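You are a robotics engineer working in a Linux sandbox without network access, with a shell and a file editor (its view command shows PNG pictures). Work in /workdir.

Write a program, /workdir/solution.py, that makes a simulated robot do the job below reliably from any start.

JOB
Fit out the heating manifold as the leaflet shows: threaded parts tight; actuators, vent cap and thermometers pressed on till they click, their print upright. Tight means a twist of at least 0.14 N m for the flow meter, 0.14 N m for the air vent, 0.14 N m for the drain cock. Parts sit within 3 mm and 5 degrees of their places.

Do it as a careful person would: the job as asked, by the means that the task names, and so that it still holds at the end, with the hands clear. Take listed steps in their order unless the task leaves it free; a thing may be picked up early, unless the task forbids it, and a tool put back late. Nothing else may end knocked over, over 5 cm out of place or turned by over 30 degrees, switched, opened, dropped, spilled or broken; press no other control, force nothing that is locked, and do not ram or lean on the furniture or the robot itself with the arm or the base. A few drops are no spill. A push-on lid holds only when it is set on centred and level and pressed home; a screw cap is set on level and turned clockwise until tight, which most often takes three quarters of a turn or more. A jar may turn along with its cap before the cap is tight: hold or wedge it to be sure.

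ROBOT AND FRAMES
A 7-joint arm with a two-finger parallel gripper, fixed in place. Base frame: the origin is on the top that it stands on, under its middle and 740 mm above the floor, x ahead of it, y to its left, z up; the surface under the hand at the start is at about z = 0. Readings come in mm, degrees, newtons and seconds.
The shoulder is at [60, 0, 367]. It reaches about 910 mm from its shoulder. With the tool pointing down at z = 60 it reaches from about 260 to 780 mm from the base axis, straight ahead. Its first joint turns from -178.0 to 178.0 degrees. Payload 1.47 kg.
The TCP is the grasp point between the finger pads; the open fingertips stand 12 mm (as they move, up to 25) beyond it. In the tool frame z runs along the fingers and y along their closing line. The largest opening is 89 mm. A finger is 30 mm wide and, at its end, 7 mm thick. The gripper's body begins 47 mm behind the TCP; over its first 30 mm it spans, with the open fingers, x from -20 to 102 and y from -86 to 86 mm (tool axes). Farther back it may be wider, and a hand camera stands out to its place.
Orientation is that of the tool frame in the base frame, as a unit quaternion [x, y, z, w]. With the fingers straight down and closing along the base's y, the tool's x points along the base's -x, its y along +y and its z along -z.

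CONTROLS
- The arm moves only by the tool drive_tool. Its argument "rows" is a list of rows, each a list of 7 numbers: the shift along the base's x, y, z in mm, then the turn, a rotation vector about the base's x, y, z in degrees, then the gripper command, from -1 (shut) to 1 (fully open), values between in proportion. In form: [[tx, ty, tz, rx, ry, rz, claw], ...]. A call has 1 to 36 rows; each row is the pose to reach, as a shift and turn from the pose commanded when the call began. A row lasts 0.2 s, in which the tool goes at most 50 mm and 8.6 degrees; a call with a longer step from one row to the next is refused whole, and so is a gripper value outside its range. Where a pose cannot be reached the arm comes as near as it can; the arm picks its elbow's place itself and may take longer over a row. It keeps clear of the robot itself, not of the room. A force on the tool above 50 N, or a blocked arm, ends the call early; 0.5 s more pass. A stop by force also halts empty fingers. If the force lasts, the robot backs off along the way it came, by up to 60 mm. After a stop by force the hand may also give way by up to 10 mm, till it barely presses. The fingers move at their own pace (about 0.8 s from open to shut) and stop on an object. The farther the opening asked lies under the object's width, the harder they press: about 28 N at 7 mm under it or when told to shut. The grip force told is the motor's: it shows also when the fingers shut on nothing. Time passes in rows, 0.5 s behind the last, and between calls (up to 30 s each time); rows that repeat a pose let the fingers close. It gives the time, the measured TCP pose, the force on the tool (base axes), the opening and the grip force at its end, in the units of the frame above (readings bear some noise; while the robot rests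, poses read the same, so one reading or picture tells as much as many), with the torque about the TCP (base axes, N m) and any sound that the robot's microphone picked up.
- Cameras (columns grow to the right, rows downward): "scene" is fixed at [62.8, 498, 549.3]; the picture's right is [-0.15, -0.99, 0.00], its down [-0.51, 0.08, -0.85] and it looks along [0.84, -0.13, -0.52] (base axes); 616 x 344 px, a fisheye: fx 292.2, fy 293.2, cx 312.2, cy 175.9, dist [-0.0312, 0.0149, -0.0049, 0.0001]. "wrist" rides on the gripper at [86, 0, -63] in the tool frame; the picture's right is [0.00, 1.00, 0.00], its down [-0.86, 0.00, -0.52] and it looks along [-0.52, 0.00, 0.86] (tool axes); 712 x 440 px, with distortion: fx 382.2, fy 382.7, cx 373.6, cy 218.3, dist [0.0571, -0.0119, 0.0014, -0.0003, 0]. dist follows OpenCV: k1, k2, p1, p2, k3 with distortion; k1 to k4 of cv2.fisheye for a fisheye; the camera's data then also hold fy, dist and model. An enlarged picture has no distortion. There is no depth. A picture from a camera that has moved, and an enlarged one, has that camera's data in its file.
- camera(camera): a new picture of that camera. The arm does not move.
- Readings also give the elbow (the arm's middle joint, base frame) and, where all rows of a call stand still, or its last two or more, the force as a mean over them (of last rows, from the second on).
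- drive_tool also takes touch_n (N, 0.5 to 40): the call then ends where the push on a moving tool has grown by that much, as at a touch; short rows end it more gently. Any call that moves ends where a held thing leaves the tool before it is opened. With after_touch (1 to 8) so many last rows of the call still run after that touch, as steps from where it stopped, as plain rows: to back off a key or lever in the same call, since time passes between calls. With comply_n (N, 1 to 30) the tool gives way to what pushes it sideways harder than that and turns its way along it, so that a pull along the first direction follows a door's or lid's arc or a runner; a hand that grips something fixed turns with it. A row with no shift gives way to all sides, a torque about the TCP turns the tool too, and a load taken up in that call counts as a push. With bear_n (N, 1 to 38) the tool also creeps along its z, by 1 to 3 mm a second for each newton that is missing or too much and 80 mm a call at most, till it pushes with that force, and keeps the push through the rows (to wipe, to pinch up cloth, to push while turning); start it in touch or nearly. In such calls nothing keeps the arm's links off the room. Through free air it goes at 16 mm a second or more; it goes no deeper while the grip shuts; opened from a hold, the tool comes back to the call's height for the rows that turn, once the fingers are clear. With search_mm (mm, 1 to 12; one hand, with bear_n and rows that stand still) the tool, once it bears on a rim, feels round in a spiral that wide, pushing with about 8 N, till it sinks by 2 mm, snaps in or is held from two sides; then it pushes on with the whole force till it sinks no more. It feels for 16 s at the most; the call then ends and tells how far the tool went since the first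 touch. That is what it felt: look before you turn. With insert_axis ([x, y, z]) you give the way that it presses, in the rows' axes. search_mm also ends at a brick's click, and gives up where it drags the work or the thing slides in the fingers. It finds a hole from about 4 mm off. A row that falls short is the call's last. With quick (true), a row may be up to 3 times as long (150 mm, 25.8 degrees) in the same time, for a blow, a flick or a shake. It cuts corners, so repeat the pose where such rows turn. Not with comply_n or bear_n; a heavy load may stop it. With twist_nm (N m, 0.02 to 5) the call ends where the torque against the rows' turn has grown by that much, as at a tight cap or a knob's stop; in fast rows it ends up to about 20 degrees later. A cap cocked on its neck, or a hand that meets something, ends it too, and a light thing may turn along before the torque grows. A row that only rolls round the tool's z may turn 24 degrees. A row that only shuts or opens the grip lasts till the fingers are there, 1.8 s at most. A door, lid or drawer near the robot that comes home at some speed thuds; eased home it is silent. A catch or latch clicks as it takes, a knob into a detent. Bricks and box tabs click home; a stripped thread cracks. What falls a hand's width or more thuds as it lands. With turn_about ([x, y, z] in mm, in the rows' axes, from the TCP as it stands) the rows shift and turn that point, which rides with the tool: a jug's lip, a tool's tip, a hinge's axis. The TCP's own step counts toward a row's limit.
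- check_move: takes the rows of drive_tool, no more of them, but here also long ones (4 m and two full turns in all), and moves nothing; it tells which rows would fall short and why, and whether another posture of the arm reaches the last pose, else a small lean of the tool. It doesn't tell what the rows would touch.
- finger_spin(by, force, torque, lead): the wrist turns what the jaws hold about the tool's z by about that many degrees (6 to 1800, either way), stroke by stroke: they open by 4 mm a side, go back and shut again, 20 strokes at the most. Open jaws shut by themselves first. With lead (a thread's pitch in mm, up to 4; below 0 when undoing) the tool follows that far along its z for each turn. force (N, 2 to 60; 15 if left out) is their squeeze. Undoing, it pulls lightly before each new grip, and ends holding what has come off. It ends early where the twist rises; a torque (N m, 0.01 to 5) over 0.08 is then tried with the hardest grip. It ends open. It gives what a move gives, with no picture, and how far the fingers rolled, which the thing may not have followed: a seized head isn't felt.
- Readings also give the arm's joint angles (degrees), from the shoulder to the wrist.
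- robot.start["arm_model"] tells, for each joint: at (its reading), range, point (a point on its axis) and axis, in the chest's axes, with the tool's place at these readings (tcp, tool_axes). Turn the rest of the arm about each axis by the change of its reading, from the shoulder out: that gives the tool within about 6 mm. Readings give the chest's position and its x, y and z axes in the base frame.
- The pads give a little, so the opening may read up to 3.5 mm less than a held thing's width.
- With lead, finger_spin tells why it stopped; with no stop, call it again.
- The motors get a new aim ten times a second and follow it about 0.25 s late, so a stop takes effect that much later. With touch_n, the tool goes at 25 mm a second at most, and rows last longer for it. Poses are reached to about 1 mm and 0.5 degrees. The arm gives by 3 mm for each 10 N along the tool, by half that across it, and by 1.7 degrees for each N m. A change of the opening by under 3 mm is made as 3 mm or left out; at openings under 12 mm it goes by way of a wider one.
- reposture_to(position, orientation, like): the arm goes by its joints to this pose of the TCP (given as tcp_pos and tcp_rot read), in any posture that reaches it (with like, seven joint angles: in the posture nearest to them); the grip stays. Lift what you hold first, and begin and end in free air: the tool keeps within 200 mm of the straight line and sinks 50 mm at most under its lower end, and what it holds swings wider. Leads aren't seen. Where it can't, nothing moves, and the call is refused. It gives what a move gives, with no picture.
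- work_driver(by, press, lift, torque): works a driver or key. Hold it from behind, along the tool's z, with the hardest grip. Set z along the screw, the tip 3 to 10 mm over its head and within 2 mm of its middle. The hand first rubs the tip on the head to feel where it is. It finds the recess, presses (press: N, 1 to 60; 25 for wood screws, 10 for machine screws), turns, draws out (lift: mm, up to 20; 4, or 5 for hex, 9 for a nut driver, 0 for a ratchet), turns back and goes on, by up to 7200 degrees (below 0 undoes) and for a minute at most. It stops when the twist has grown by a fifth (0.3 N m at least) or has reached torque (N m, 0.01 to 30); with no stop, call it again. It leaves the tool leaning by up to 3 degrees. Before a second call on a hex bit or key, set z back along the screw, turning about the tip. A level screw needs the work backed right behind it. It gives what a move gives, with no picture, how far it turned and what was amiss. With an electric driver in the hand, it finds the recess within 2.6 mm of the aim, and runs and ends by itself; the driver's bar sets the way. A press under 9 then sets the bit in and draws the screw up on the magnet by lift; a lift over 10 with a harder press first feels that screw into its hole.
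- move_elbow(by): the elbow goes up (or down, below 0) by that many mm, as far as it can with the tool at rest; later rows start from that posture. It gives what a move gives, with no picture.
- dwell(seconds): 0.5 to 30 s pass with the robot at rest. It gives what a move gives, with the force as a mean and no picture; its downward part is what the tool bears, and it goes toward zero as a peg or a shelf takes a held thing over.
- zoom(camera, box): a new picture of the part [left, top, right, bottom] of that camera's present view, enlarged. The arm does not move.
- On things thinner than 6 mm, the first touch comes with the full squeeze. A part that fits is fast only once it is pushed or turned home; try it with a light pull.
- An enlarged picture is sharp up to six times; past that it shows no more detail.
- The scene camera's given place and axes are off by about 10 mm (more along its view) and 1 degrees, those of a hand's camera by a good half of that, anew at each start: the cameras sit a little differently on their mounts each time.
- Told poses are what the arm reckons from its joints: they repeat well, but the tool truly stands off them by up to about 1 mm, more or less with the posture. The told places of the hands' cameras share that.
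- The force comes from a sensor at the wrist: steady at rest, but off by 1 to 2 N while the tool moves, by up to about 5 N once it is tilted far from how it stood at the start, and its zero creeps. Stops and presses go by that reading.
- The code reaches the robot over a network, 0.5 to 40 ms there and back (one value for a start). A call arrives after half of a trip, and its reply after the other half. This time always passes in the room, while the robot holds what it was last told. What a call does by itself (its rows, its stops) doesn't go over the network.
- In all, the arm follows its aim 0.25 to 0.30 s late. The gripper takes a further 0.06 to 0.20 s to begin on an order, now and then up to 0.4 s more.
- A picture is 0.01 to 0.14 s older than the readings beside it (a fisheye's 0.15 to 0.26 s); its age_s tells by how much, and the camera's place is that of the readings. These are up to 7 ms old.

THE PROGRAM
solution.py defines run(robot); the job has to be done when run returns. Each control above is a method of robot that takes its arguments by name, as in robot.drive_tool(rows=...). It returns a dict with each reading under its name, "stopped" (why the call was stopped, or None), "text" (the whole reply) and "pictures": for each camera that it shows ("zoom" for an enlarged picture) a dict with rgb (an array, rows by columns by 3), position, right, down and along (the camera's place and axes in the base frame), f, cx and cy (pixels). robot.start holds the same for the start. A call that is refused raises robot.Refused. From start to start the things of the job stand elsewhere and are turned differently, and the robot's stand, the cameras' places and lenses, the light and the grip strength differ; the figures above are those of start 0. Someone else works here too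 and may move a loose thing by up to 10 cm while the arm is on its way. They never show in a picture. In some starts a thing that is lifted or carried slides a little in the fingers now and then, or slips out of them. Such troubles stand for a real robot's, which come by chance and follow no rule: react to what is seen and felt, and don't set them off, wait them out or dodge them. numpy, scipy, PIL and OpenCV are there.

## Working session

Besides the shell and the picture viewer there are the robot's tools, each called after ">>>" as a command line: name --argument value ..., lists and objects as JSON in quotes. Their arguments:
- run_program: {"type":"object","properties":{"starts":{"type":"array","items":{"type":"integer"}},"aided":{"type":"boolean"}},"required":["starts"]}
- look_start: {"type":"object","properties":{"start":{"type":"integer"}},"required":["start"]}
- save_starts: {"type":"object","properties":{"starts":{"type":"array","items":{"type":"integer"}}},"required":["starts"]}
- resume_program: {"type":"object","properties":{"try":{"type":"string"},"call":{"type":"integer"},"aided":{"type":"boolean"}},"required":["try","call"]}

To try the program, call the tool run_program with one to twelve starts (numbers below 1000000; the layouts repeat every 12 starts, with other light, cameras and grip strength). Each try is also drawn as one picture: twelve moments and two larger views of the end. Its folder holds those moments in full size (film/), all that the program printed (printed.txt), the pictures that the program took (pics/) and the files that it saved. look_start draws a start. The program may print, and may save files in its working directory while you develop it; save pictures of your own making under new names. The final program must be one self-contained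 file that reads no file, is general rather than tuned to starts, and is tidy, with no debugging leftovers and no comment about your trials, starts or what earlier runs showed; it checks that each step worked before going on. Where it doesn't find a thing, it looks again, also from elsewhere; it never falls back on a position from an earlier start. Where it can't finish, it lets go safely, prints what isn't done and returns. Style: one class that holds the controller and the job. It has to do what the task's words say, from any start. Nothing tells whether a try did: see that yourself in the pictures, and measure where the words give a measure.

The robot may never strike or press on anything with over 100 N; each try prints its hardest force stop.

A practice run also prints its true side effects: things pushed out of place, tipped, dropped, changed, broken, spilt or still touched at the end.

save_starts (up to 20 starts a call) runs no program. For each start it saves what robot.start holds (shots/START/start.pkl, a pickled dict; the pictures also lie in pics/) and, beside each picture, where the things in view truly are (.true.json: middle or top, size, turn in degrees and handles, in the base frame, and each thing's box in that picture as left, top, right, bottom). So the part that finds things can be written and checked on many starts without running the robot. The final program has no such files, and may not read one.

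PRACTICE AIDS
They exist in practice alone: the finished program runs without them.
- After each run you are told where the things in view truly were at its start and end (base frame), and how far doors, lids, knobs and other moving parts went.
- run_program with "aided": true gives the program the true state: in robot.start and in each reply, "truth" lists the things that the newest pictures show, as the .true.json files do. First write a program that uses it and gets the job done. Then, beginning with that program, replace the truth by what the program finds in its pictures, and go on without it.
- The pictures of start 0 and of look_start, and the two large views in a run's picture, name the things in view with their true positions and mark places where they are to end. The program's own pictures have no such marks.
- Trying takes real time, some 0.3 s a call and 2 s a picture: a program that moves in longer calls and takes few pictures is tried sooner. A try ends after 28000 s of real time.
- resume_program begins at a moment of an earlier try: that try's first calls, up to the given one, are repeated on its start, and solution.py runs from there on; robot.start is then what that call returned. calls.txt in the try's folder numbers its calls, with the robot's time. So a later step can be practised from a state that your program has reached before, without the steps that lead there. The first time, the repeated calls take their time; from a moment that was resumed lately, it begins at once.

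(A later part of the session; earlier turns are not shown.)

```bash
cd /workdir && cat dev/z_dev.py dev/e5.py dev/e10.py; cat ev lg tr rs
```

```text
import pickle, os, time, traceback
np.set_printoptions(precision=1, suppress=True, linewidth=200)


class Dev(ManifoldFitter):
    def __init__(self, robot, resume=None):
        self.calls, self.shots, self.logf, self.truth = 0, 0, open('log.txt', 'w'), {}
        if resume:
            self.__dict__.update(pickle.load(open(f'/workdir/runs/{resume[0]}/ck{resume[1]}.pkl', 'rb')))
            self.robot, self.state = robot, robot.start
            self.__dict__.setdefault('blanks', []); self.__dict__.setdefault('lost', dict.fromkeys(KINDS, 0))
            self.room = ROBOT_STAND + self.room[len(ROBOT_STAND):]
        else:
            super().__init__(robot)

    def log(self, *a):
        print(*a, file=self.logf, flush=True)

    def call(self, control, **a):
        brief = {k: v for k, v in a.items() if k not in ('rows', 'like', 'turn_about', 'orientation', 'position', 'camera', 'box')}
        if 'rows' in a:
            brief['n'], brief['last'] = len(a['rows']), np.round(a['rows'][-1], 1).tolist()
        try:
            r = super().call(control, **a)
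        except self.robot.Refused as e:
            self.log(self.calls, control, brief, 'REFUSED', e, self.joints, np.round(a.get('like', 0), 1), np.round(a.get('position', 0)))
            raise
        self.calls += 1
        extra = [l for l in r['text'].split('\n') if not l.startswith(('clock', 'tcp_', 'wrist_force', 'torque:', 'opening', 'finger_force', 'joint angles', 'elbow', 'chest', 'truth', 'joints allow', 'stops so far', 'stopped in', 'mean force'))]
        if control == 'check_move' and 'would fall short' in r:
            self.log(self.calls, 'SHORT', self.joints, r['text'])
        if control == 'reposture_to':
            brief = self.joints.round().astype(int)
        if 'tcp_pos' in r and control not in ('camera', 'zoom'):
            self.log(self.calls, f"t={r['clock']:.0f}", control[:5], brief, 'p', self.pos, 'F', r['wrist_force'], 'T', r['torque'], 'w', r['opening'], 'g', r['finger_force'], '|', r['stopped'] or '', ' '.join(extra)[:400])
        if control in ('camera', 'zoom'):
            self.last_truth = r.get('truth') or []
        for t in r.get('truth') or []:
            self.truth[t['name'], round(t['centre'][0] / 8), round(t['centre'][1] / 8)] = t
        if control in ('camera', 'zoom') and getattr(self, 'watch', None):
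            T = [t for t in r.get('truth') or [] if self.watch in t['name']]
            if T:
                t = min(T, key=lambda t: np.linalg.norm(np.array(t['centre']) - self.pos))
                self.log('   TRUE', {k: v for k, v in t.items() if k not in ('box', 'name')})
        return r

    def snap(self, *a, **k):
        v = super().snap(*a, **k)
        self.shots += 1
        self.log(self.calls, 'shot', self.shots)
        cv2.imwrite(f's{self.shots:03}.png', v.rgb[:, :, ::-1])
        pickle.dump({k: x for k, x in v.__dict__.items() if k not in ('fits', 'edges', 'clear', 'rgb', 'valid')} | {'T': self.table_colour, 'truth': self.last_truth}, open(f's{self.shots:03}.pkl', 'wb'))
        return v

    def check(self, note=''):
        pickle.dump({k: v for k, v in self.__dict__.items() if k not in ('robot', 'logf')}, open(f'ck{self.calls}.pkl', 'wb'))
        self.log('CHECK', self.calls, note)

    def nearest_truth(self, kind, near):
        T = [t for t in self.state.get('truth') or [] if kind in t['name']]
        return min(T, key=lambda t: np.linalg.norm(np.array(t['centre']) - near), default=None)

    def fit(self, step):
        self.check(f'{step.kind} {step.port}')
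        self.watch = step.kind
        try:
            super().fit(step)
        except (Trouble, self.robot.Refused) as e:
            self.log('TROUBLE', e)
            raise

    def make_room(self):
        self.check('make_room')
        self.log('LOOSE', [(p.kind, middle(p).round().tolist(), p.tilt) for p in self.loose])
        super().make_room()

    def take(self, part, plan):
        self.watch = part.kind
        self.log('TAKE', part.kind, middle(part), part.axis * 10, 'lean', plan.hold.lean, plan.hold.flip, 'cost', round(plan.cost))
        super().take(part, plan)

    def locate(self, part, view):
        seen = super().locate(part, view)
        self.log('   SEEN', seen and (middle(seen), round(seen.outline, 2)))
        return seen

    def examine(self, kind, point):
        self.watch = kind
        found = super().examine(kind, point)
        self.log('EXAMINE', kind, point, found and (middle(self.loose[-1]), round(self.loose[-1].tilt), bool(self.loose[-1].stray), round(self.loose[-1].worth, 2)))
        return found

    def drag(self, part):
        self.log('DRAG', part.kind, middle(part))
        return super().drag(part)

    def bring_over(self, target):
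        place = super().bring_over(target)
        if place is not None and self.state.get('truth') is not None and False:
            frame = self.rot @ self.held.rot.T
            guess = self.pos - frame @ self.held.pos + frame[:, 2] * length(self.held.kind) / 2
            self.snap(guess, length(self.held.kind) + 45)
            self.log('   HOLD guess', guess)
        return place

    def set_in(self, step):
        self.check('set_in')
        super().set_in(step)

    def recover(self):
        self.log('RECOVER')
        try:
            super().recover()
        except (Trouble, self.robot.Refused) as e:
            self.log('TROUBLE in recover', e)
            raise


_print = print
def print(*a, **k):
    if k or not a or str(a[0]) != 'trouble:':
        _print(*a, **k)


def run(robot):
    Dev(robot).work()


class Dropper(Dev):
    chance = 1.0

    def set_in(self, step):
        rng = np.random.default_rng(int(abs(self.mount[0] * 1e4)) + self.calls)
        if not hasattr(step, 'dropped') and rng.random() < self.chance:
            step.dropped = True
            place = self.plan_place(self.held, self.port_target(step), self.joints)
            route = place and (self.route(place.postures[1], 22) or self.route(place.postures[1], 9))
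            if route:
                way = [self.joints] + route
                Q = np.vstack([np.linspace(a, b, 60) for a, b in zip(way, way[1:])]); leg = np.repeat(np.arange(len(way) - 1), 60)
                R, P = link_frames(Q)[3]
                keep = [0]
                for k in range(len(Q)):
                    if np.linalg.norm(P[k] - P[keep[-1]]) > 25 or np.linalg.norm(turn_between(R[keep[-1]], R[k])) > 6: keep.append(k)
                i = max(0, int(rng.random() * len(keep)) - 2)
                for q in way[1:leg[keep[i]] + 1] + [Q[keep[i]]]: self.swing_to(q)
                ks = (keep[i + 1:i + 5] + [keep[-1]] * 4)[:4]
                op = 2 * (self.held.width + 8) / FULL_OPENING - 1
                self.call('drive_tool', rows=[[*(P[k] - self.pos).tolist(), *turn_between(self.rot, R[k]).tolist(), -1 if n < 1 else op] for n, k in enumerate(ks)])
                self.call('dwell', seconds=1); self.set_fingers(0)
                self.log('DROP', step.kind, P[ks[1]]); self.check('dropped')
                self.expect_hold()
        super().set_in(step)


def run(robot):
    Dropper(robot).work()
#!/bin/bash
# ev RUN [width]: events of a run
d=$(ls -d /workdir/runs/$1* | tail -1)
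grep -a "^CHECK\|^TAKE\|^TROUBLE\|^DROP\|^EXAMINE\|^DRAG\|passed its limit" $d/log.txt | grep -v "set_in\|dropped" | sed 's/np.float64//g; s/array//g; s/ \+/ /g; s/\[ /[/g; s/\.[0-9] / /g; s/\.[0-9]\]/]/g; s/\. / /g; s/\.\]/]/g' | cut -c1-${2:-110}
#!/bin/bash
# lg RUN [from] [to]: compact log
d=$(ls -d /workdir/runs/$1* | tail -1)
python3 - "$d/log.txt" "${2:-0}" "${3:-99999}" <<'P'
import sys,re
on=int(sys.argv[2])==0
for l in open(sys.argv[1]):
    m=re.match(r'(\d+) ',l)
    if m: on=int(sys.argv[2])<=int(m[1])<=int(sys.argv[3])
    if " shot " in l: continue
    l=re.sub(r"stops so far: . the hardest at \d+ N|stops so far: ., the hardest at \d+ N|T \[[^\]]*\]|g \d+.\d \|","",l)
    l=re.sub(r"size: \[[^\]]*\]|.size.: \[[^\]]*\],","",l)
    if not on or ('repos' in l and l.rstrip().endswith('|')): continue
    l=re.sub(r"mean force: \[[^\]]*\]",'',l); l=re.sub(r"'insert_axis': \[[^\]]*\], ",'',l); l=re.sub(r"the commanded pose now.*?got",'',l)
    l=l.replace("'",'').replace('.0,',',').replace('.0]',']').replace(', ',' ').replace('-0 ','0 ').replace('last: ','').replace('the force on the tool changed by as much as was asked','touch')
    print(re.sub(' +',' ',l.rstrip())[:int(330)])
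P
#!/bin/bash
# tr RUN [n]: the lines before each trouble
d=$(ls -d /workdir/runs/$1* | tail -1)
./lg $1 | grep -B${2:-8} -A0 "^TROUBLE" | cut -c1-${3:-170}
#!/bin/bash
# rs RUNDIR CALL : build a dev solution that resumes the job from a checkpoint
cat > /workdir/dev/e6.py <<P


def run(robot):
    j = Dev(robot, resume=('$(basename $(ls -d /workdir/runs/$1* | tail -1))', $2))
    ${3:-pass}
    j.assemble()
    j.report()
P
/workdir/m e6
```

```bash
cd /workdir && ./m e5 && wc -l solution.py
```

```text
2286 solution.py
```

>>> run_program --starts '[17,23]' --aided true

```text
start 17: the program ran to its end; ended at 2545 s after 1674 calls; force stops 0; side effects: none; picture: runs/039_start17/film.png
truly, at the start (base frame, mm): lock ring middle [269.0, 282.0, 7.0], turned -160.0 degrees; valve insert middle [472.0, -24.0, 15.0], turned 9.0 degrees; lock ring middle [747.0, 136.0, 7.0], turned 47.0 degrees; valve insert middle [323.0, -263.0, 15.0], turned -137.0 degrees; lock ring middle [767.0, 422.0, 7.0], turned -94.0 degrees; valve insert middle [286.0, -354.0, 15.0], turned 116.0 degrees; flow meter middle [591.0, 319.0, 11.0], turned 139.0 degrees; valve actuator middle [312.0, -179.0, 20.0], turned -21.0 degrees; flow meter middle [613.0, 487.0, 11.0], turned 139.0 degrees; valve actuator middle [227.0, -242.0, 20.0], turned 48.0 degrees; flow meter middle [501.0, 270.0, 11.0], turned 47.0 degrees; valve actuator middle [150.0, -428.0, 20.0], turned -144.0 degrees; red thermometer middle [37.0, -252.0, 15.0], turned 98.0 degrees; blue thermometer middle [172.0, -314.0, 15.0], turned -55.0 degrees; air vent middle [483.0, 111.0, 17.0], turned 125.0 degrees; vent cap middle [529.0, 373.0, 7.0], turned 31.0 degrees
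truly, at the end (base frame, mm): lock ring middle [392.0, -52.0, 83.0], turned 131.0 degrees; lock ring middle [435.0, -10.0, 83.0], turned 48.0 degrees; lock ring middle [477.0, 33.0, 83.0], turned -164.0 degrees; flow meter middle [434.0, -10.0, 90.0], turned 103.0 degrees; valve actuator middle [409.0, 100.0, 89.0], turned 90.0 degrees; flow meter middle [477.0, 32.0, 90.0], turned 85.0 degrees; valve actuator middle [324.0, 15.0, 89.0], turned 104.0 degrees; flow meter middle [392.0, -52.0, 90.0], turned 57.0 degrees; valve actuator middle [366.0, 58.0, 89.0], turned 89.0 degrees; red thermometer middle [519.0, 75.0, 73.0], turned -135.0 degrees; blue thermometer middle [451.0, 143.0, 73.0], turned -135.0 degrees; air vent middle [357.0, -76.0, 86.0], turned 169.0 degrees; vent cap middle [529.0, 373.0, 7.0], turned 31.0 degrees; drain cock middle [281.0, -27.0, 87.0], turned 83.0 degrees; meter holder middle [651.0, 247.0, 6.0], turned -135.0 degrees; leaflet middle [559.0, -221.0, 133.0], turned -137.0 degrees
not done: air vent at port 0: no air vent was found
not done: vent cap at port 0: the part under it is not fitted
15 of 17 parts fitted and checked

start 23: the program ran to its end; ended at 2048 s after 1345 calls; force stops 0; side effects: none; picture: runs/039_start23/film.png
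truly, at the start (base frame, mm): lock ring middle [177.0, 496.0, 7.0], turned 39.0 degrees; valve insert middle [349.0, 241.0, 15.0], turned 70.0 degrees; lock ring middle [231.0, 699.0, 7.0], turned -74.0 degrees; valve insert middle [280.0, 31.0, 15.0], turned 87.0 degrees; lock ring middle [132.0, 430.0, 7.0], turned 149.0 degrees; flow meter middle [31.0, 377.0, 11.0], turned 8.0 degrees; valve actuator middle [499.0, -115.0, 20.0], turned 79.0 degrees; flow meter middle [416.0, 366.0, 11.0], turned 3.0 degrees; valve actuator middle [278.0, -263.0, 20.0], turned 116.0 degrees; flow meter middle [96.0, 678.0, 11.0], turned -42.0 degrees; valve actuator middle [348.0, -137.0, 20.0], turned -63.0 degrees; red thermometer middle [109.0, -228.0, 15.0], turned -154.0 degrees; blue thermometer middle [357.0, 20.0, 15.0], turned -147.0 degrees; air vent middle [420.0, 473.0, 17.0], turned 1.0 degrees; vent cap middle [59.0, 514.0, 7.0], turned -28.0 degrees; drain cock middle [496.0, 549.0, 14.0], turned -80.0 degrees
truly, at the end (base frame, mm): lock ring middle [314.0, 200.0, 83.0], turned 14.0 degrees; lock ring middle [314.0, 261.0, 83.0], turned -105.0 degrees; lock ring middle [314.0, 140.0, 83.0], turned 105.0 degrees; flow meter middle [314.0, 140.0, 90.0], turned 71.0 degrees; valve actuator middle [218.0, 200.0, 89.0], turned 61.0 degrees; flow meter middle [314.0, 260.0, 90.0], turned 72.0 degrees; flow meter middle [314.0, 200.0, 90.0], turned 70.0 degrees; valve actuator middle [218.0, 140.0, 89.0], turned 111.0 degrees; red thermometer middle [314.0, 320.0, 73.0], turned -90.0 degrees; air vent middle [314.0, 80.0, 91.0], turned -39.0 degrees; vent cap middle [314.0, 80.0, 121.0], turned -102.0 degrees; drain cock middle [218.0, 80.0, 87.0], turned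 -6.0 degrees; leaflet middle [557.0, 200.0, 133.0], turned -90.0 degrees; meter holder middle [286.0, 535.0, 6.0], turned -90.0 degrees
17 of 17 parts fitted and checked
```

```bash
cd /workdir; ./ev 039_start17 130 | head -90; echo; ./ev 039_start23 | grep -v "^CHECK\|^TAKE" | head -20
```

```text
CHECK 27 make_room
TAKE air vent [482 109 16] [8 4 0] lean None None cost 29
CHECK 48 flow meter 1
TAKE flow meter [502 272 10] [6 7 -1 ] lean 65 1 cost 21
CHECK 130 flow meter 2
TAKE flow meter [591 317 10] [-7 6 -1 ] lean 45 0 cost 21
CHECK 211 flow meter 3
TAKE flow meter [614 486 10] [-7 7 -1 ] lean 90 0 cost 33
TAKE flow meter [570 504 10] [-8 5 -1 ] lean 75 1 cost 20
CHECK 309 lock ring 1
TAKE lock ring [270 282 7 ] [0 0 10] lean 0 0 cost 0
CHECK 346 lock ring 2
TAKE lock ring [749 136 7 ] [0 0 10] lean 0 0 cost 0
CHECK 383 lock ring 3
TAKE lock ring [768 420 7 ] [0 0 10] lean 55 1 cost 18
CHECK 425 drain cock 5
TAKE drain cock [433 419 13] [-2 9 0] lean 75 0 cost 11
CHECK 513 air vent 0
TAKE air vent [379 313 16] [-8 5 0] lean 45 1 cost 26
TROUBLE the fingers did not get round the air vent in its port
CHECK 622 air vent 0
TROUBLE the air vent is not in its port
EXAMINE air vent [278 -107 20 ] False
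EXAMINE air vent [310 -51 20 ] False
EXAMINE air vent [409 -127 20 ] False
EXAMINE air vent [357 -37 20 ] False
EXAMINE air vent [346 6 20 ] False
CHECK 706 air vent 0
TAKE air vent [374 -156 16] [6 7 0] lean 55 0 cost 51
TROUBLE the air vent is not where it was
EXAMINE air vent [334 -63 20 ] False
EXAMINE air vent [122 110 20 ] False
EXAMINE air vent [294 -47 20 ] False
EXAMINE air vent [120 162 20 ] False
EXAMINE air vent [120 75 20 ] False
EXAMINE air vent [294 -104 20 ] False
EXAMINE air vent [290 -68 20 ] False
EXAMINE air vent [164 -172 20 ] False
EXAMINE air vent [194 -155 20 ] False
EXAMINE air vent [369 26 20 ] False
CHECK 839 air vent 0
EXAMINE air vent [357 -164 20 ] False
EXAMINE air vent [380 -116 20 ] False
EXAMINE air vent [472 -6 20 ] False
EXAMINE air vent [457 -53 20 ] False
EXAMINE air vent [341 -38 20 ] False
EXAMINE air vent [400 -122 16] False
TAKE air vent [398 -124 16] [7 6 0] lean 90 0 cost 79
TROUBLE the air vent is not where it was
EXAMINE air vent [121 147 20 ] False
EXAMINE air vent [130 -31 20 ] False
EXAMINE air vent [120 183 20 ] False
EXAMINE air vent [122 46 20 ] False
EXAMINE air vent [812 -102 20 ] False
EXAMINE air vent [308 -78 20 ] False
EXAMINE air vent [255 -58 20 ] False
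EXAMINE air vent [395 50 20 ] False
EXAMINE air vent [488 150 20 ] False
EXAMINE air vent [135 -50 20 ] False
CHECK 1072 air vent 0
EXAMINE air vent [493 -33 20 ] False
EXAMINE air vent [511 164 20 ] False
EXAMINE air vent [120 -78 20] False
EXAMINE air vent [75 -118 20 ] False
EXAMINE air vent [135 188 20 ] False
EXAMINE air vent [379 -131 20 ] False
EXAMINE air vent [101 -106 20 ] False
EXAMINE air vent [789 -107 20 ] False
EXAMINE air vent [415 73 20 ] False
EXAMINE air vent [490 3 20 ] False
TROUBLE no air vent was found
CHECK 1210 valve insert 6
TAKE valve insert [323 -263 14] [0 0 10] lean 0 0 cost 5
CHECK 1274 valve insert 7
TAKE valve insert [285 -353 14] [0 0 10] lean 15 0 cost 5
CHECK 1343 valve insert 8
TAKE valve insert [472 -25 14] [0 0 10] lean 0 0 cost 38
CHECK 1411 actuator 6
TAKE actuator [228 -241 20 ] [-6 -7 0 ] lean 65 0 cost 21
CHECK 1447 actuator 7
TAKE actuator [150 -428 20 ] [8 6 0] lean 55 0 cost 22
CHECK 1489 actuator 8
TAKE actuator [320 -169 20 ] [-9 4 0 ] lean 75 0 cost 40
CHECK 1529 blue thermometer 9
TAKE blue thermometer [171 -315 14] [0 0 10] lean 0 0 cost 0
CHECK 1593 red thermometer 4
TAKE red thermometer [37 -251 14] [0 0 10] lean 0 0 cost 0

EXAMINE red thermometer [121 -220 20 ] (([109.7, -229.1, 14]), 0, False, (0.94))
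DRAG air vent [130 -35 16]
EXAMINE red thermometer [107 -228 24 ] (([109.4, -228.8, 14]), 0, False, (0.93))
EXAMINE red thermometer [78 -210 5 ] False
```

```bash
cd /workdir && ./lg 039_start17 513 640 | cut -c1-200 | head -110
```

```text
513 t=926 drive {n: 1 [0 0 40 0 0 0 -1]} p [281.1 -27.2 178.8] F [0.2 0.1 -0.2] w 0.0
CHECK 513 air vent 0
TAKE air vent [379.6 313.6 16.9] [-8.1 5.8 0.3] lean 45 1 cost 26
514 t=928 drive {n: 1 [0 0 0 0 0 0 0]} p [281.1 -27.1 178.6] F [0 0.4 -0.3] w 46.8
515 t=931 repos [ 34 -6 -5 154 -43 46 -9] p [367.2 79.5 169.6] F [0.1 0.7 0.3] w 46.8
516 t=932 repos [ 66 28 6 132 -72 51 -4] p [309.4 341.1 84.9] F [0 0.6 0.4] w 46.8
 TRUE {centre: [379 313 17] yaw: -115 tilt: 88 foot_top_z: [-5 39]}
 SEEN (array([376.6 317.3 16.9]) np.float64(0.4))
519 t=934 drive {n: 1 [5.4 -2 -9.8 -0.1 0.1 2.9 0]} p [314.2 339.9 75. ] F [0.2 0.3 0.3] w 46.8
520 t=937 drive {touch_n: 5 n: 12 [38.3 -12.9 -39.5 0.1 -0.2 0 0]} p [353.5 327. 35.5] F [0.1 0.5 0] w 46.8
521 t=939 drive {n: 1 [0 0 0 0 0 0 -1]} p [353.5 326.9 35.6] F [0.2 0.6 0.3] w 34.8
522 t=939 drive {n: 1 [0 0 2 0 0 0 -1]} p [353.3 326.5 37.2] F [-0.1 0.2 -1] w 34.8
523 t=940 drive {n: 2 [0 0 24.5 0 0 0 -1]} p [352.7 326.4 62.5] F [0 0.4 -0.5] w 34.8
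CHECK 523 set_in
524 t=942 repos [ 50 23 8 142 -75 37 1] p [314.4 274.5 63.3] F [-0.5 0.1 -1] w 34.8
524 reposture_to {} REFUSED it found no way there; nothing moved [ 50.1 22.6 8.2 142.3 -75.4 36.9 1.4] [ 8.3 -4.3 -16.6 152.2 -150.4 -26.5 66. ] [317. 56. 175.]
525 t=944 repos [ 30 9 -5 148 -111 5 32] p [392.4 207. 125. ] F [0.1 0.4 -1.5] w 34.8
525 reposture_to {} REFUSED it found no way there; nothing moved [ 29.6 9. -4.6 147.5 -110.9 5.2 31.8] [ 8.3 -4.3 -16.6 152.2 -150.4 -26.5 66. ] [317. 56. 175.]
526 t=945 repos [ 22 2 -14 150 -129 -11 47] p [373.3 136.6 152.3] F [-0.1 0.5 -1.7] w 34.8
527 t=946 repos [ 13 -5 -21 152 -152 -26 68] p [317.2 55.8 175.6] F [0.6 0.8 -0.9] w 34.8
528 t=948 repos [ -32 7 -14 153 -126 -40 23] p [324. -28.1 175.8] F [-0.1 0.4 -1.5] w 34.8
529 t=949 repos [ -60 30 -6 145 -113 -50 5] p [ 336.8 -107.6 138.6] F [0 0.7 -1.1] w 34.8
531 t=950 drive {n: 1 [-0.2 -0.4 0.2 0.1 -0.1 0.1 -1]} p [ 335.9 -108.3 139.5] F [0.3 0.2 -0.9] w 34.8
532 t=951 drive {touch_n: 3 n: 10 [0.7 0.3 -29.7 0.1 -0.1 0 -1]} p [ 336.4 -107.9 128.8] F [0.4 0.6 0.4] w 34.8 stopped in row 5: touch;
533 t=952 drive {n: 1 [0 0 -2 0 0 0 -1]} p [ 336.3 -108.1 128.7] F [-0.3 0.6 6.1] w 34.8
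534 t=953 drive {n: 1 [0 0 2.1 0 0 0 -1]} p [ 336.4 -108. 128.8] F [0.5 0.9 0.8] w 34.8
535 t=954 drive {touch_n: 4 n: 5 [3.2 -3.2 0 0 0 0 -1]} p [ 339.8 -111.6 129.2] F [-0.3 0.6 -1.2] w 34.8
536 t=957 drive {touch_n: 4 n: 10 [-6.6 6.8 -0.4 0 0 0 -1]} p [ 333.3 -104.6 129.1] F [0.9 0.9 0.2] w 34.8
537 t=958 drive {n: 1 [3.1 -3.4 -0.3 0 0 0 -1]} p [ 335.6 -107.8 129. ] F [-0.9 1.2 2.9] w 34.8
538 t=959 drive {touch_n: 5 n: 4 [1 -0.2 9.8 -0.4 0.1 0.1 -1]} p [ 337.5 -108.7 137.7] F [0.5 1.2 -1.2] w 34.8
539 t=960 drive {touch_n: 8 n: 2 [-2.7 -1 1.1 0.2 -0.2 0.1 -1]} p [ 335.1 -109.6 139.3] F [0.4 0.6 -1.3] w 34.8
540 t=962 drive {touch_n: 3 n: 10 [-0.3 -0.1 -29.5 0 0.1 -0.4 -1]} p [ 334.7 -109.2 129. ] F [0.3 0.1 0.6] w 34.8 stopped in row 5: touch;
541 t=962 drive {n: 1 [0 0 -2 0 0 0 -1]} p [ 334.6 -109.3 129. ] F [-0.1 0 6] w 34.8
542 t=963 drive {n: 1 [0 0 -0.7 0 0 0 -1]} p [ 334.7 -109.3 129. ] F [0 0.1 6.2] w 34.8
543 t=964 drive {n: 1 [0 0 2 0 0 0 -1]} p [ 334.8 -109.2 129. ] F [0.8 0.3 0.7] w 34.8
544 t=965 drive {touch_n: 4 n: 5 [3.2 -3.2 0 0 0 0 -1]} p [ 336. -111.2 129.2] F [0.3 0.6 0.3] w 34.8 stopped in row 5: touch;
545 t=966 drive {touch_n: 4 n: 7 [-4.4 5.2 -0.2 0 0 0 -1]} p [ 335.4 -110.5 129.3] F [-0.3 0.9 0.3] w 34.8 stopped in row 3: touch;
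546 t=967 drive {n: 1 [0.3 -0.3 -0.1 0 0 0 -1]} p [ 336.4 -110.6 129.2] F [-1.5 1.2 3.2] w 34.8
547 t=969 drive {touch_n: 5 n: 4 [-1.6 0.9 9.6 0 0.3 -0.4 -1]} p [ 334.6 -109.2 137.2] F [0.1 0.6 -1.3] w 34.8
548 t=970 drive {touch_n: 8 n: 2 [3.7 3 1.6 0.3 -0.2 0 -1]} p [ 338.3 -106.6 139.9] F [0 0.4 -0.8] w 34.8
549 t=971 drive {touch_n: 3 n: 11 [0 0.4 -30.1 -0.3 0.1 0.1 -1]} p [ 338.5 -106.2 128.9] F [0 0.2 -0.1] w 34.8 stopped in row 6: touch;
550 t=972 drive {n: 1 [0 0 -2 0 0 0 -1]} p [ 338.5 -106.3 128.9] F [-0.2 0.1 2.9] w 34.8
551 t=973 drive {n: 1 [0 0 -1.2 0 0 0 -1]} p [ 338.3 -106.6 128.8] F [-0.6 0.3 8.4] w 34.8
552 t=973 drive {n: 1 [0 0 3.1 0 0 0 -1]} p [ 338.5 -106.3 128.9] F [0.7 0.7 0.5] w 34.8
553 t=975 drive {touch_n: 4 n: 5 [3.2 -3.2 0 0 0 0 -1]} p [ 341.6 -109.8 129.1] F [-0.2 0.7 -1] w 34.8
554 t=977 drive {touch_n: 4 n: 10 [-6.3 6.7 -0.2 0 0 0 -1]} p [ 335.6 -103. 129.5] F [0.2 -0.2 0.2] w 34.8
555 t=978 drive {n: 1 [2.9 -3.3 -0.6 0 0 0 -1]} p [ 337.6 -106. 129. ] F [-1 0.7 3.3] w 34.8
556 t=980 drive {touch_n: 5 n: 4 [0.7 -0.2 9.8 -0.4 0 -0.1 -1]} p [ 338.2 -106.7 138.1] F [-0.1 1 -1.5] w 34.8
557 t=981 drive {touch_n: 8 n: 3 [-5.2 -4.8 0.7 0.2 0.1 0.2 -1]} p [ 333.4 -111.8 138.5] F [0.1 0.3 -1.2] w 34.8
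558 t=982 drive {touch_n: 3 n: 10 [-0.4 0.3 -28.7 0.1 0.1 0.1 -1]} p [ 333.2 -110.9 129.3] F [0.4 0.7 0.5] w 34.8 stopped in row 5: touch;
559 t=983 drive {n: 1 [0 0 -2 0 0 0 -1]} p [ 333.1 -110.9 129.3] F [-0.3 0.7 5.9] w 34.8
560 t=984 drive {n: 1 [-0.1 0 -0.7 0 0 0 -1]} p [ 333.3 -110.8 129.3] F [0.1 0.9 6] w 34.8
561 t=984 drive {n: 1 [0 0 -0.7 0 0 0 -1]} p [ 333.3 -110.8 129.3] F [-0.5 1 8.8] w 34.8
562 t=985 drive {n: 1 [0.1 0 3 0 0 0 -1]} p [ 333.5 -110.7 129.4] F [0.7 0.9 0.5] w 34.8
563 t=987 drive {touch_n: 4 n: 5 [3.2 -3.2 0 0 0 0 -1]} p [ 336.5 -114.2 129.8] F [-0.2 0.7 0.5] w 34.8
564 t=989 drive {touch_n: 4 n: 10 [-6.2 6.7 -0.4 0 0 0 -1]} p [ 331.2 -109. 129.5] F [0.1 0.7 0.4] w 34.8 stopped in row 10: touch;
565 t=990 drive {n: 1 [2.3 -1.7 -0.1 0 0 0 -1]} p [ 333.1 -109.7 129.2] F [-1.6 1.3 4.1] w 34.8
566 t=992 drive {touch_n: 5 n: 4 [-0.1 -1.8 9.6 -0.1 -0.2 0 -1]} p [ 334.1 -112.2 138.1] F [-0.2 0.6 -1.2] w 34.8
567 t=993 drive {touch_n: 8 n: 4 [6 7.8 0.7 0.2 -0.1 0 -1]} p [ 339.8 -104.9 138.6] F [-0.2 0.4 -1.5] w 34.8
568 t=994 drive {touch_n: 3 n: 10 [0.3 0.5 -28.8 0 0.3 0.1 -1]} p [ 340.1 -103.9 129.1] F [0.1 0.4 0.1] w 34.8 stopped in row 5: touch;
569 t=995 drive {n: 1 [0 0 -2 0 0 0 -1]} p [ 340. -104.1 129. ] F [-0.4 0.1 5.8] w 34.8
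570 t=996 drive {n: 1 [0 0 2.1 0 0 0 -1]} p [ 340.1 -104. 129.1] F [0.6 0.8 0.2] w 34.8
571 t=997 drive {touch_n: 4 n: 5 [3.2 -3.2 0 0 0 0 -1]} p [ 342.8 -108. 129.1] F [0.1 0.7 -1.1] w 34.8
572 t=1000 drive {touch_n: 4 n: 10 [-5.9 7.2 0 0 0 0 -1]} p [ 337.1 -100.1 129.6] F [0.4 0 -0.3] w 34.8
573 t=1001 drive {n: 1 [3 -3.9 -0.5 0 0 0 -1]} p [ 339.9 -103.6 129.3] F [-0.3 0.3 0.1] w 34.8
574 t=1002 drive {touch_n: 5 n: 4 [0.2 -0.8 9.5 -0.1 0.3 0.1 -1]} p [ 340.7 -104.5 138.5] F [0.3 0.9 -1.5] w 34.8
575 t=1004 drive {touch_n: 8 n: 5 [-9.4 -8.8 0.3 0.3 -0.2 0 -1]} p [ 330.7 -113.9 138.6] F [0.3 0.3 -1.1] w 34.8
576 t=1005 drive {touch_n: 3 n: 10 [0.6 0.6 -28.8 -0.4 0 0.2 -1]} p [ 331.2 -113.7 129.6] F [0.2 0.7 0.4] w 34.8 stopped in row 5: touch;
577 t=1006 drive {n: 1 [0 0 -2 0 0 0 -1]} p [ 331.1 -113.8 129.5] F [-0.7 0.5 5.7] w 34.8
578 t=1007 drive {n: 1 [-0.1 0 -0.7 0 0 0 -1]} p [ 331.1 -113.8 129.5] F [-0.7 0.7 5.8] w 34.8
579 t=1007 drive {n: 1 [-0.1 0 -0.7 0 0 0 -1]} p [ 331. -113.9 129.5] F [-0.8 1 8.5] w 34.8
580 t=1008 drive {n: 1 [0.2 0 2.9 0 0 0 -1]} p [ 331.2 -113.8 129.6] F [0.7 1.2 0.6] w 34.8
581 t=1010 drive {touch_n: 4 n: 5 [3.2 -3.2 0 0 0 0 -1]} p [ 333.9 -116.9 129.5] F [-0.3 1 0.2] w 34.8
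582 t=1012 drive {touch_n: 4 n: 9 [-5.9 6.3 0.1 0 0 0 -1]} p [ 328.4 -111. 129.7] F [0.4 0 0.1] w 34.8
583 t=1013 drive {n: 1 [2.8 -2.8 -0.1 0 0 0 -1]} p [ 330.7 -113.1 129.4] F [0.1 0.2 0.3] w 34.8
584 t=1014 drive {touch_n: 5 n: 4 [0.6 -0.2 9.4 0.2 0.3 0.1 -1]} p [ 331.5 -113.5 138.4] F [-0.2 0.7 -1.6] w 34.8
585 t=1016 drive {touch_n: 8 n: 5 [10.4 10.8 0.4 -0.3 0 -0.3 -1]} p [ 342.4 -102.4 138.3] F [-0.3 0.4 -1] w 34.8
586 t=1017 drive {touch_n: 3 n: 10 [-0.5 -0.3 -28.5 0.1 0.1 0.1 -1]} p [ 341.7 -102.5 129.6] F [-0.3 0.7 0.3] w 34.8 stopped in row 5: touch;
587 t=1018 drive {n: 1 [0 0 -2 0 0 0 -1]} p [ 341.7 -102.6 129.6] F [0 0.6 5.9] w 34.8
588 t=1019 drive {n: 1 [0 0 2 0 0 0 -1]} p [ 341.9 -102.5 129.7] F [0.4 0.8 0.4] w 34.8
589 t=1020 drive {touch_n: 4 n: 5 [3.2 -3.2 0 0 0 0 -1]} p [ 344.5 -105.6 129.5] F [0.2 0.1 -1.2] w 34.8
590 t=1023 drive {touch_n: 4 n: 9 [-5.8 6.3 0.2 0 0 0 -1]} p [339.5 -99.8 129.5] F [0.4 0.2 -0.7] w 34.8
591 t=1023 drive {n: 1 [2.4 -2.7 0.2 0 0 0 -1]} p [ 341.6 -102.3 130.1] F [0.1 0.6 -1.5] w 34.8
592 t=1025 drive {touch_n: 5 n: 3 [0.3 -0.4 8.7 0.2 -0.1 0 -1]} p [ 342. -103.1 138.7] F [0.1 0.2 -1.4] w 34.8
593 t=1026 drive {touch_n: 8 n: 4 [-7.2 -6.6 0.1 -0.4 0 0.1 -1]} p [ 335.1 -109.9 139.1] F [0 0.4 -1.3] w 34.8
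594 t=1028 drive {touch_n: 3 n: 10 [-0.3 0.2 -29.3 0.2 -0.3 0.1 -1]} p [ 334.9 -109.2 129.2] F [0.3 0.5 0.5] w 34.8 stopped in row 5: touch;
595 t=1028 drive {n: 1 [0 0 -2 0 0 0 -1]} p [ 334.8 -109.3 129.2] F [-0.3 0.4 5.9] w 34.8
596 t=1029 drive {n: 1 [-0.1 0 -0.7 0 0 0 -1]} p [ 334.6 -109.3 129.1] F [-0.6 0.5 5.9] w 34.8
597 t=1030 drive {n: 1 [-0.1 0 -0.7 0 0 0 -1]} p [ 334.7 -109.2 129. ] F [-0.4 0.7 8.5] w 34.8
598 t=1030 drive {n: 1 [0.2 0 2.9 0 0 0 -1]} p [ 334.8 -109.1 129.1] F [0.8 0.6 0.6] w 34.8
599 t=1032 drive {touch_n: 4 n: 5 [3.2 -3.2 0 0 0 0 -1]} p [ 337.6 -112.6 129.4] F [-0.2 0.6 1] w 34.8
600 t=1033 drive {touch_n: 4 n: 9 [-6 6.7 -0.3 0 0 0 -1]} p [ 336.9 -111.5 129.2] F [-0.2 0.7 0.3] w 34.8 stopped in row 4: touch;
601 t=1034 drive {n: 1 [-2.1 2.4 -0.1 0 0 0 -1]} p [ 335.1 -109.5 129. ] F [0.9 0.4 1.6] w 34.8
602 t=1035 drive {touch_n: 5 n: 4 [-0.3 -0.2 9.8 0.2 0.2 0 -1]} p [ 335. -109.4 138.3] F [0.2 0.5 -1.3] w 34.8
603 t=1036 drive {touch_n: 8 n: 1 [-0.2 -0.3 0.5 -0.1 -0.3 -0.5 -1]} p [ 334.2 -110. 139.1] F [0.3 0.4 -1.3] w 34.8
604 t=1038 drive {touch_n: 3 n: 10 [0.6 0.3 -29.3 0 0.3 0.2 -1]} p [ 334.4 -110.1 129. ] F [0.1 0.5 0.2] w 34.8 stopped in row 5: touch;
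605 t=1038 drive {n: 1 [0 0 -2 0 0 0 -1]} p [ 334.3 -110.1 129. ] F [-0.6 0.4 5.7] w 34.8
606 t=1039 drive {n: 1 [-0.1 0 -0.7 0 0 0 -1]} p [ 334.5 -110. 129. ] F [0.2 0.8 5.9] w 34.8
607 t=1040 drive {n: 1 [0.1 0 2.1 0 0 0 -1]} p [ 334.7 -109.9 129.1] F [0.7 0.6 0.3] w 34.8
608 t=1042 drive {touch_n: 4 n: 5 [3.2 -3.2 0 0 0 0 -1]} p [ 337. -112.4 129.4] F [0.1 0.5 0.5] w 34.8 stopped in row 5: touch;
609 t=1043 drive {touch_n: 4 n: 8 [-5.5 5.7 -0.3 0 0 0 -1]} p [ 336. -111.2 129.2] F [-0.6 0.6 0.3] w 34.8 stopped in row 4: touch;
610 t=1044 drive {n: 1 [0.5 -0.6 0.1 0 0 0 -1]} p [ 336.8 -112.5 129.2] F [0.3 0.7 0.4] w 34.8
611 t=1045 drive {n: 1 [0 0 0 0 0 0 0]} p [ 336.7 -112.5 128. ] F [0.3 0.9 0] w 44.7
612 t=1046 drive {n: 4 [-25 -25 35.4 0 0 0 0]} p [ 311.7 -137.4 164.7] F [0.2 0.4 -0.1] w 44.7
613 t=1047 drive {n: 1 [0 0 0 0 0 0 0.1]} p [ 311.7 -137.4 164.7] F [0.2 0.5 -0.1] w 49.7
614 t=1048 repos [ -52 6 -17 138 -133 -68 35] p [ 311.4 -136.8 295.2] F [0.3 0.4 -0.2] w 49.9
615 t=1050 repos [-33 -13 -10 144 -66 -3 23] p [ 480.6 -281.1 365.4] F [0.3 0.5 0] w 49.9
616 t=1053 repos [-14 -32 -4 150 -2 61 14] p [349.6 -95.5 301.8] F [-0.1 -0.1 -0.1] w 49.7
617 t=1054 repos [-14 -14 -5 161 -2 33 14] p [349.8 -95.8 171.4] F [-0.3 0.3 0.1] w 49.7
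619 t=1057 drive {touch_n: 5 n: 9 [-0.3 0.7 -44.4 -0.1 -0.3 0.3 0.1]} p [349.1 -95.3 129.2] F [-0.8 0 1.2] w 49.7 stopped in row 9: touch;
```

View /workdir/runs/039_start17/film.png

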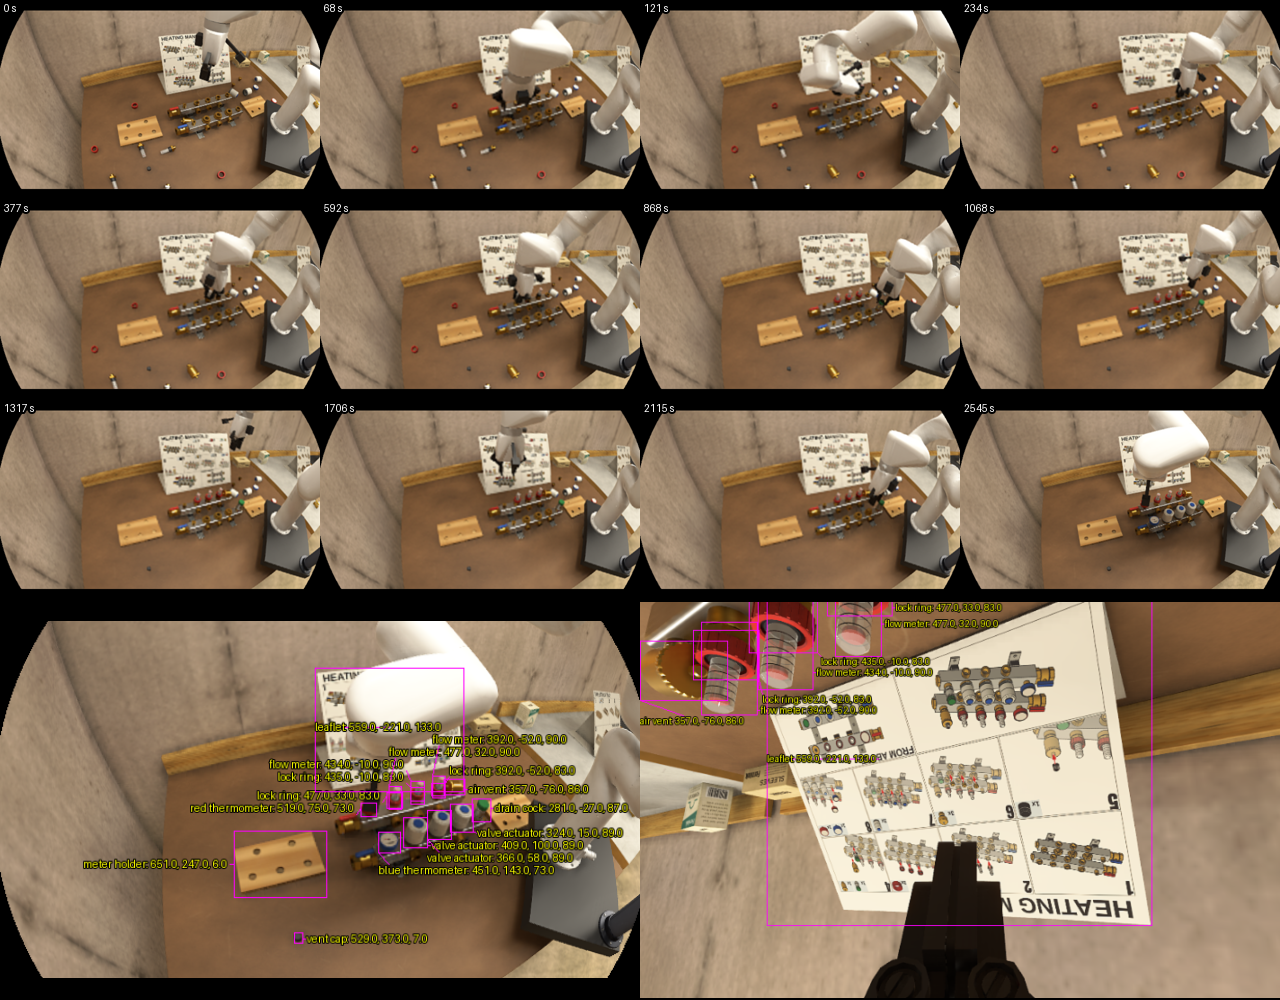

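```bash
cd /workdir && grep -a " shot " runs/039_start17/log.txt | awk '$1>25 && $1<660' | tr '\n' ';' | cut -c1-700; echo; ./lg 039_start17 27 48 | cut -c1-170 | head -40; cat dev/sh.py dev/off.py
```

```text
27 shot 13;31 shot 14;52 shot 15;133 shot 16;215 shot 17;230 shot 18;312 shot 19;350 shot 20;387 shot 21;429 shot 22;517 shot 23;629 shot 24;631 shot 25;633 shot 26;635 shot 27;639 shot 28;643 shot 29;645 shot 30;647 shot 31;651 shot 32;654 shot 33;656 shot 34;

CHECK 27 make_room
LOOSE [(flow meter [591 319 11] 96) (flow meter [614 487 11] 96) (vent cap [529 371 8] 90) (lock ring [769 421 7] 0) (drain cock [434 420 13] 87) (lock ring [270 282 7] 0
TAKE air vent [482.2 109.7 16.9] [8.7 4.9 0.3] lean None None cost 29
28 t=61 drive {n: 1 [0 0 0 0 0 0 0.7]} p [ 226.4 -331.7 359.2] F [-0.3 0 -0.5] w 75.9
29 t=63 repos [-14 0 3 133 -35 54 118] p [ 456.6 -160.5 245.6] F [0 0 0] w 75.9
30 t=66 repos [ 33 19 -4 135 -44 35 127] p [463.8 154.2 113.8] F [0.1 0 -0.5] w 75.9
 TRUE {centre: [483 111 17] yaw: 125 tilt: 88 foot_top_z: [-4 38]}
32 t=68 repos [ 20 10 2 134 -16 40 90] p [466.5 130. 163.1] F [-0.1 -0.3 -0.2] w 75.9
33 t=69 repos [ 6 20 6 134 4 28 61] p [485.4 103.8 101.5] F [-0.2 -0.1 -0.6] w 75.9
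 SEEN (array([482. 110.5 16.9]) np.float64(0.36))
35 t=71 drive {n: 1 [-1.6 3.9 -15 -2.2 -1.4 -0.6 0.7]} p [483.9 108.4 86.6] F [0.2 0.5 -0.4] w 75.9
36 t=74 drive {touch_n: 5 n: 12 [-1.1 0.6 -56.1 0.5 -0.2 0 0.7]} p [483.5 109.3 30.5] F [0 0 -0.5] w 75.9
37 t=76 drive {n: 1 [0 0 0 0 0 0 -1]} p [483.5 109.2 30.9] F [-0.3 -0.1 0.3] w 62.9
38 t=76 drive {touch_n: 18 n: 1 [0 0 2 0 0 0 -1]} p [483.4 109.2 32.4] F [-0.1 -0.4 -1.7] w 62.9
39 t=80 drive {touch_n: 18 n: 5 [0 0 70 0 0 0 -1]} p [482.5 109.1 103.2] F [-0.2 0.2 -1.7] w 62.9
40 t=81 repos [ 17 8 6 142 0 31 44] p [433.7 157.7 145.5] F [0 -0.1 -1.5] w 62.9
41 t=82 repos [ 27 20 4 145 -4 16 27] p [386.5 205.6 66.8] F [0 0.1 -1.3] w 62.9
42 t=83 repos [ 35 26 4 139 -5 17 6] p [377. 263.3 52.7] F [-0.5 -0.4 -1.1] w 62.9
43 t=84 repos [ 39 26 5 131 -6 25 -18] p [380.3 315.1 74.9] F [-0.2 0 -1.5] w 62.9
45 t=85 drive {n: 1 [0.2 0.1 0.6 0 -0.3 -0.1 -1]} p [380.6 315.5 75.8] F [-0.2 0.2 -1.5] w 62.9
46 t=89 drive {touch_n: 2.5 n: 18 [-0.1 -0.3 -51.3 -0.3 0.2 0.1 -1]} p [380.6 315. 31.1] F [-0.1 0 0.2] w 62.9 stopped in row 18: touch;
47 t=90 drive {n: 1 [0 0 0 0 0 0 0.6]} p [380.6 315.1 31.1] F [0.2 0.2 0.1] w 73.3
48 t=92 drive {n: 4 [0.6 1.3 50 0 0 0 0.6]} p [380.8 316.5 81.4] F [-0.1 0.1 0] w 73.3
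CHECK 48 flow meter 1
TAKE flow meter [502.5 272.3 10.5] [ 6.9 7.2 -1. ] lean 65 1 cost 21
import sys,cv2; sys.path.insert(0,'/workdir/dev'); from tile import tile
import glob
d=sorted(glob.glob('/workdir/runs/'+sys.argv[1]+'*'))[-1]; idx=eval(sys.argv[2]); 
tile([cv2.imread(f'{d}/s{i:03}.png') for i in idx],int(sys.argv[3]),'/workdir/v/a.png',float(sys.argv[4]),[str(i) for i in idx],rgb=False)
import sys,os; sys.path.insert(0,'/workdir/dev'); from tile import tile
_src=''.join(open(f'/workdir/dev/{f}.py').read() for f in ('a_geo','b_vis','b_grip','c_job','d_job','z_dev')); open('/workdir/dev/_all.py','w').write(_src)
exec(compile(_src,'/workdir/dev/_all.py','exec'))
import glob
def rundir(p): return sorted(glob.glob('/workdir/runs/'+p+'*'))[-1]
def offline(run,call):
    j=Dev.__new__(Dev); j.state={'joint angles':[34.7,3.6,7.3,113,-.5,63.4,-137.8],'opening':88.9}
    j.__dict__.update(keep_out=[],misses=[],barred=[],clicks=0,blanks=[],lost=dict.fromkeys(KINDS,0))
    j.__dict__.update(pickle.load(open(f'{rundir(run)}/ck{call}.pkl','rb'))); j.logf=sys.stdout; j.room=ROBOT_STAND+j.room[len(ROBOT_STAND):]
    return j
def shot(run,i,holders=()):
    d=pickle.load(open(f'{rundir(run)}/s{i:03}.pkl','rb')); v=Record(**d); v.rgb=cv2.imread(f'{rundir(run)}/s{i:03}.png')[:,:,::-1].copy()
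    v.valid=np.ones(v.rgb.shape[:2],bool); v.valid[[0,-1]]=v.valid[:,[0,-1]]=False
    return develop(v,d['T'],holders)
```

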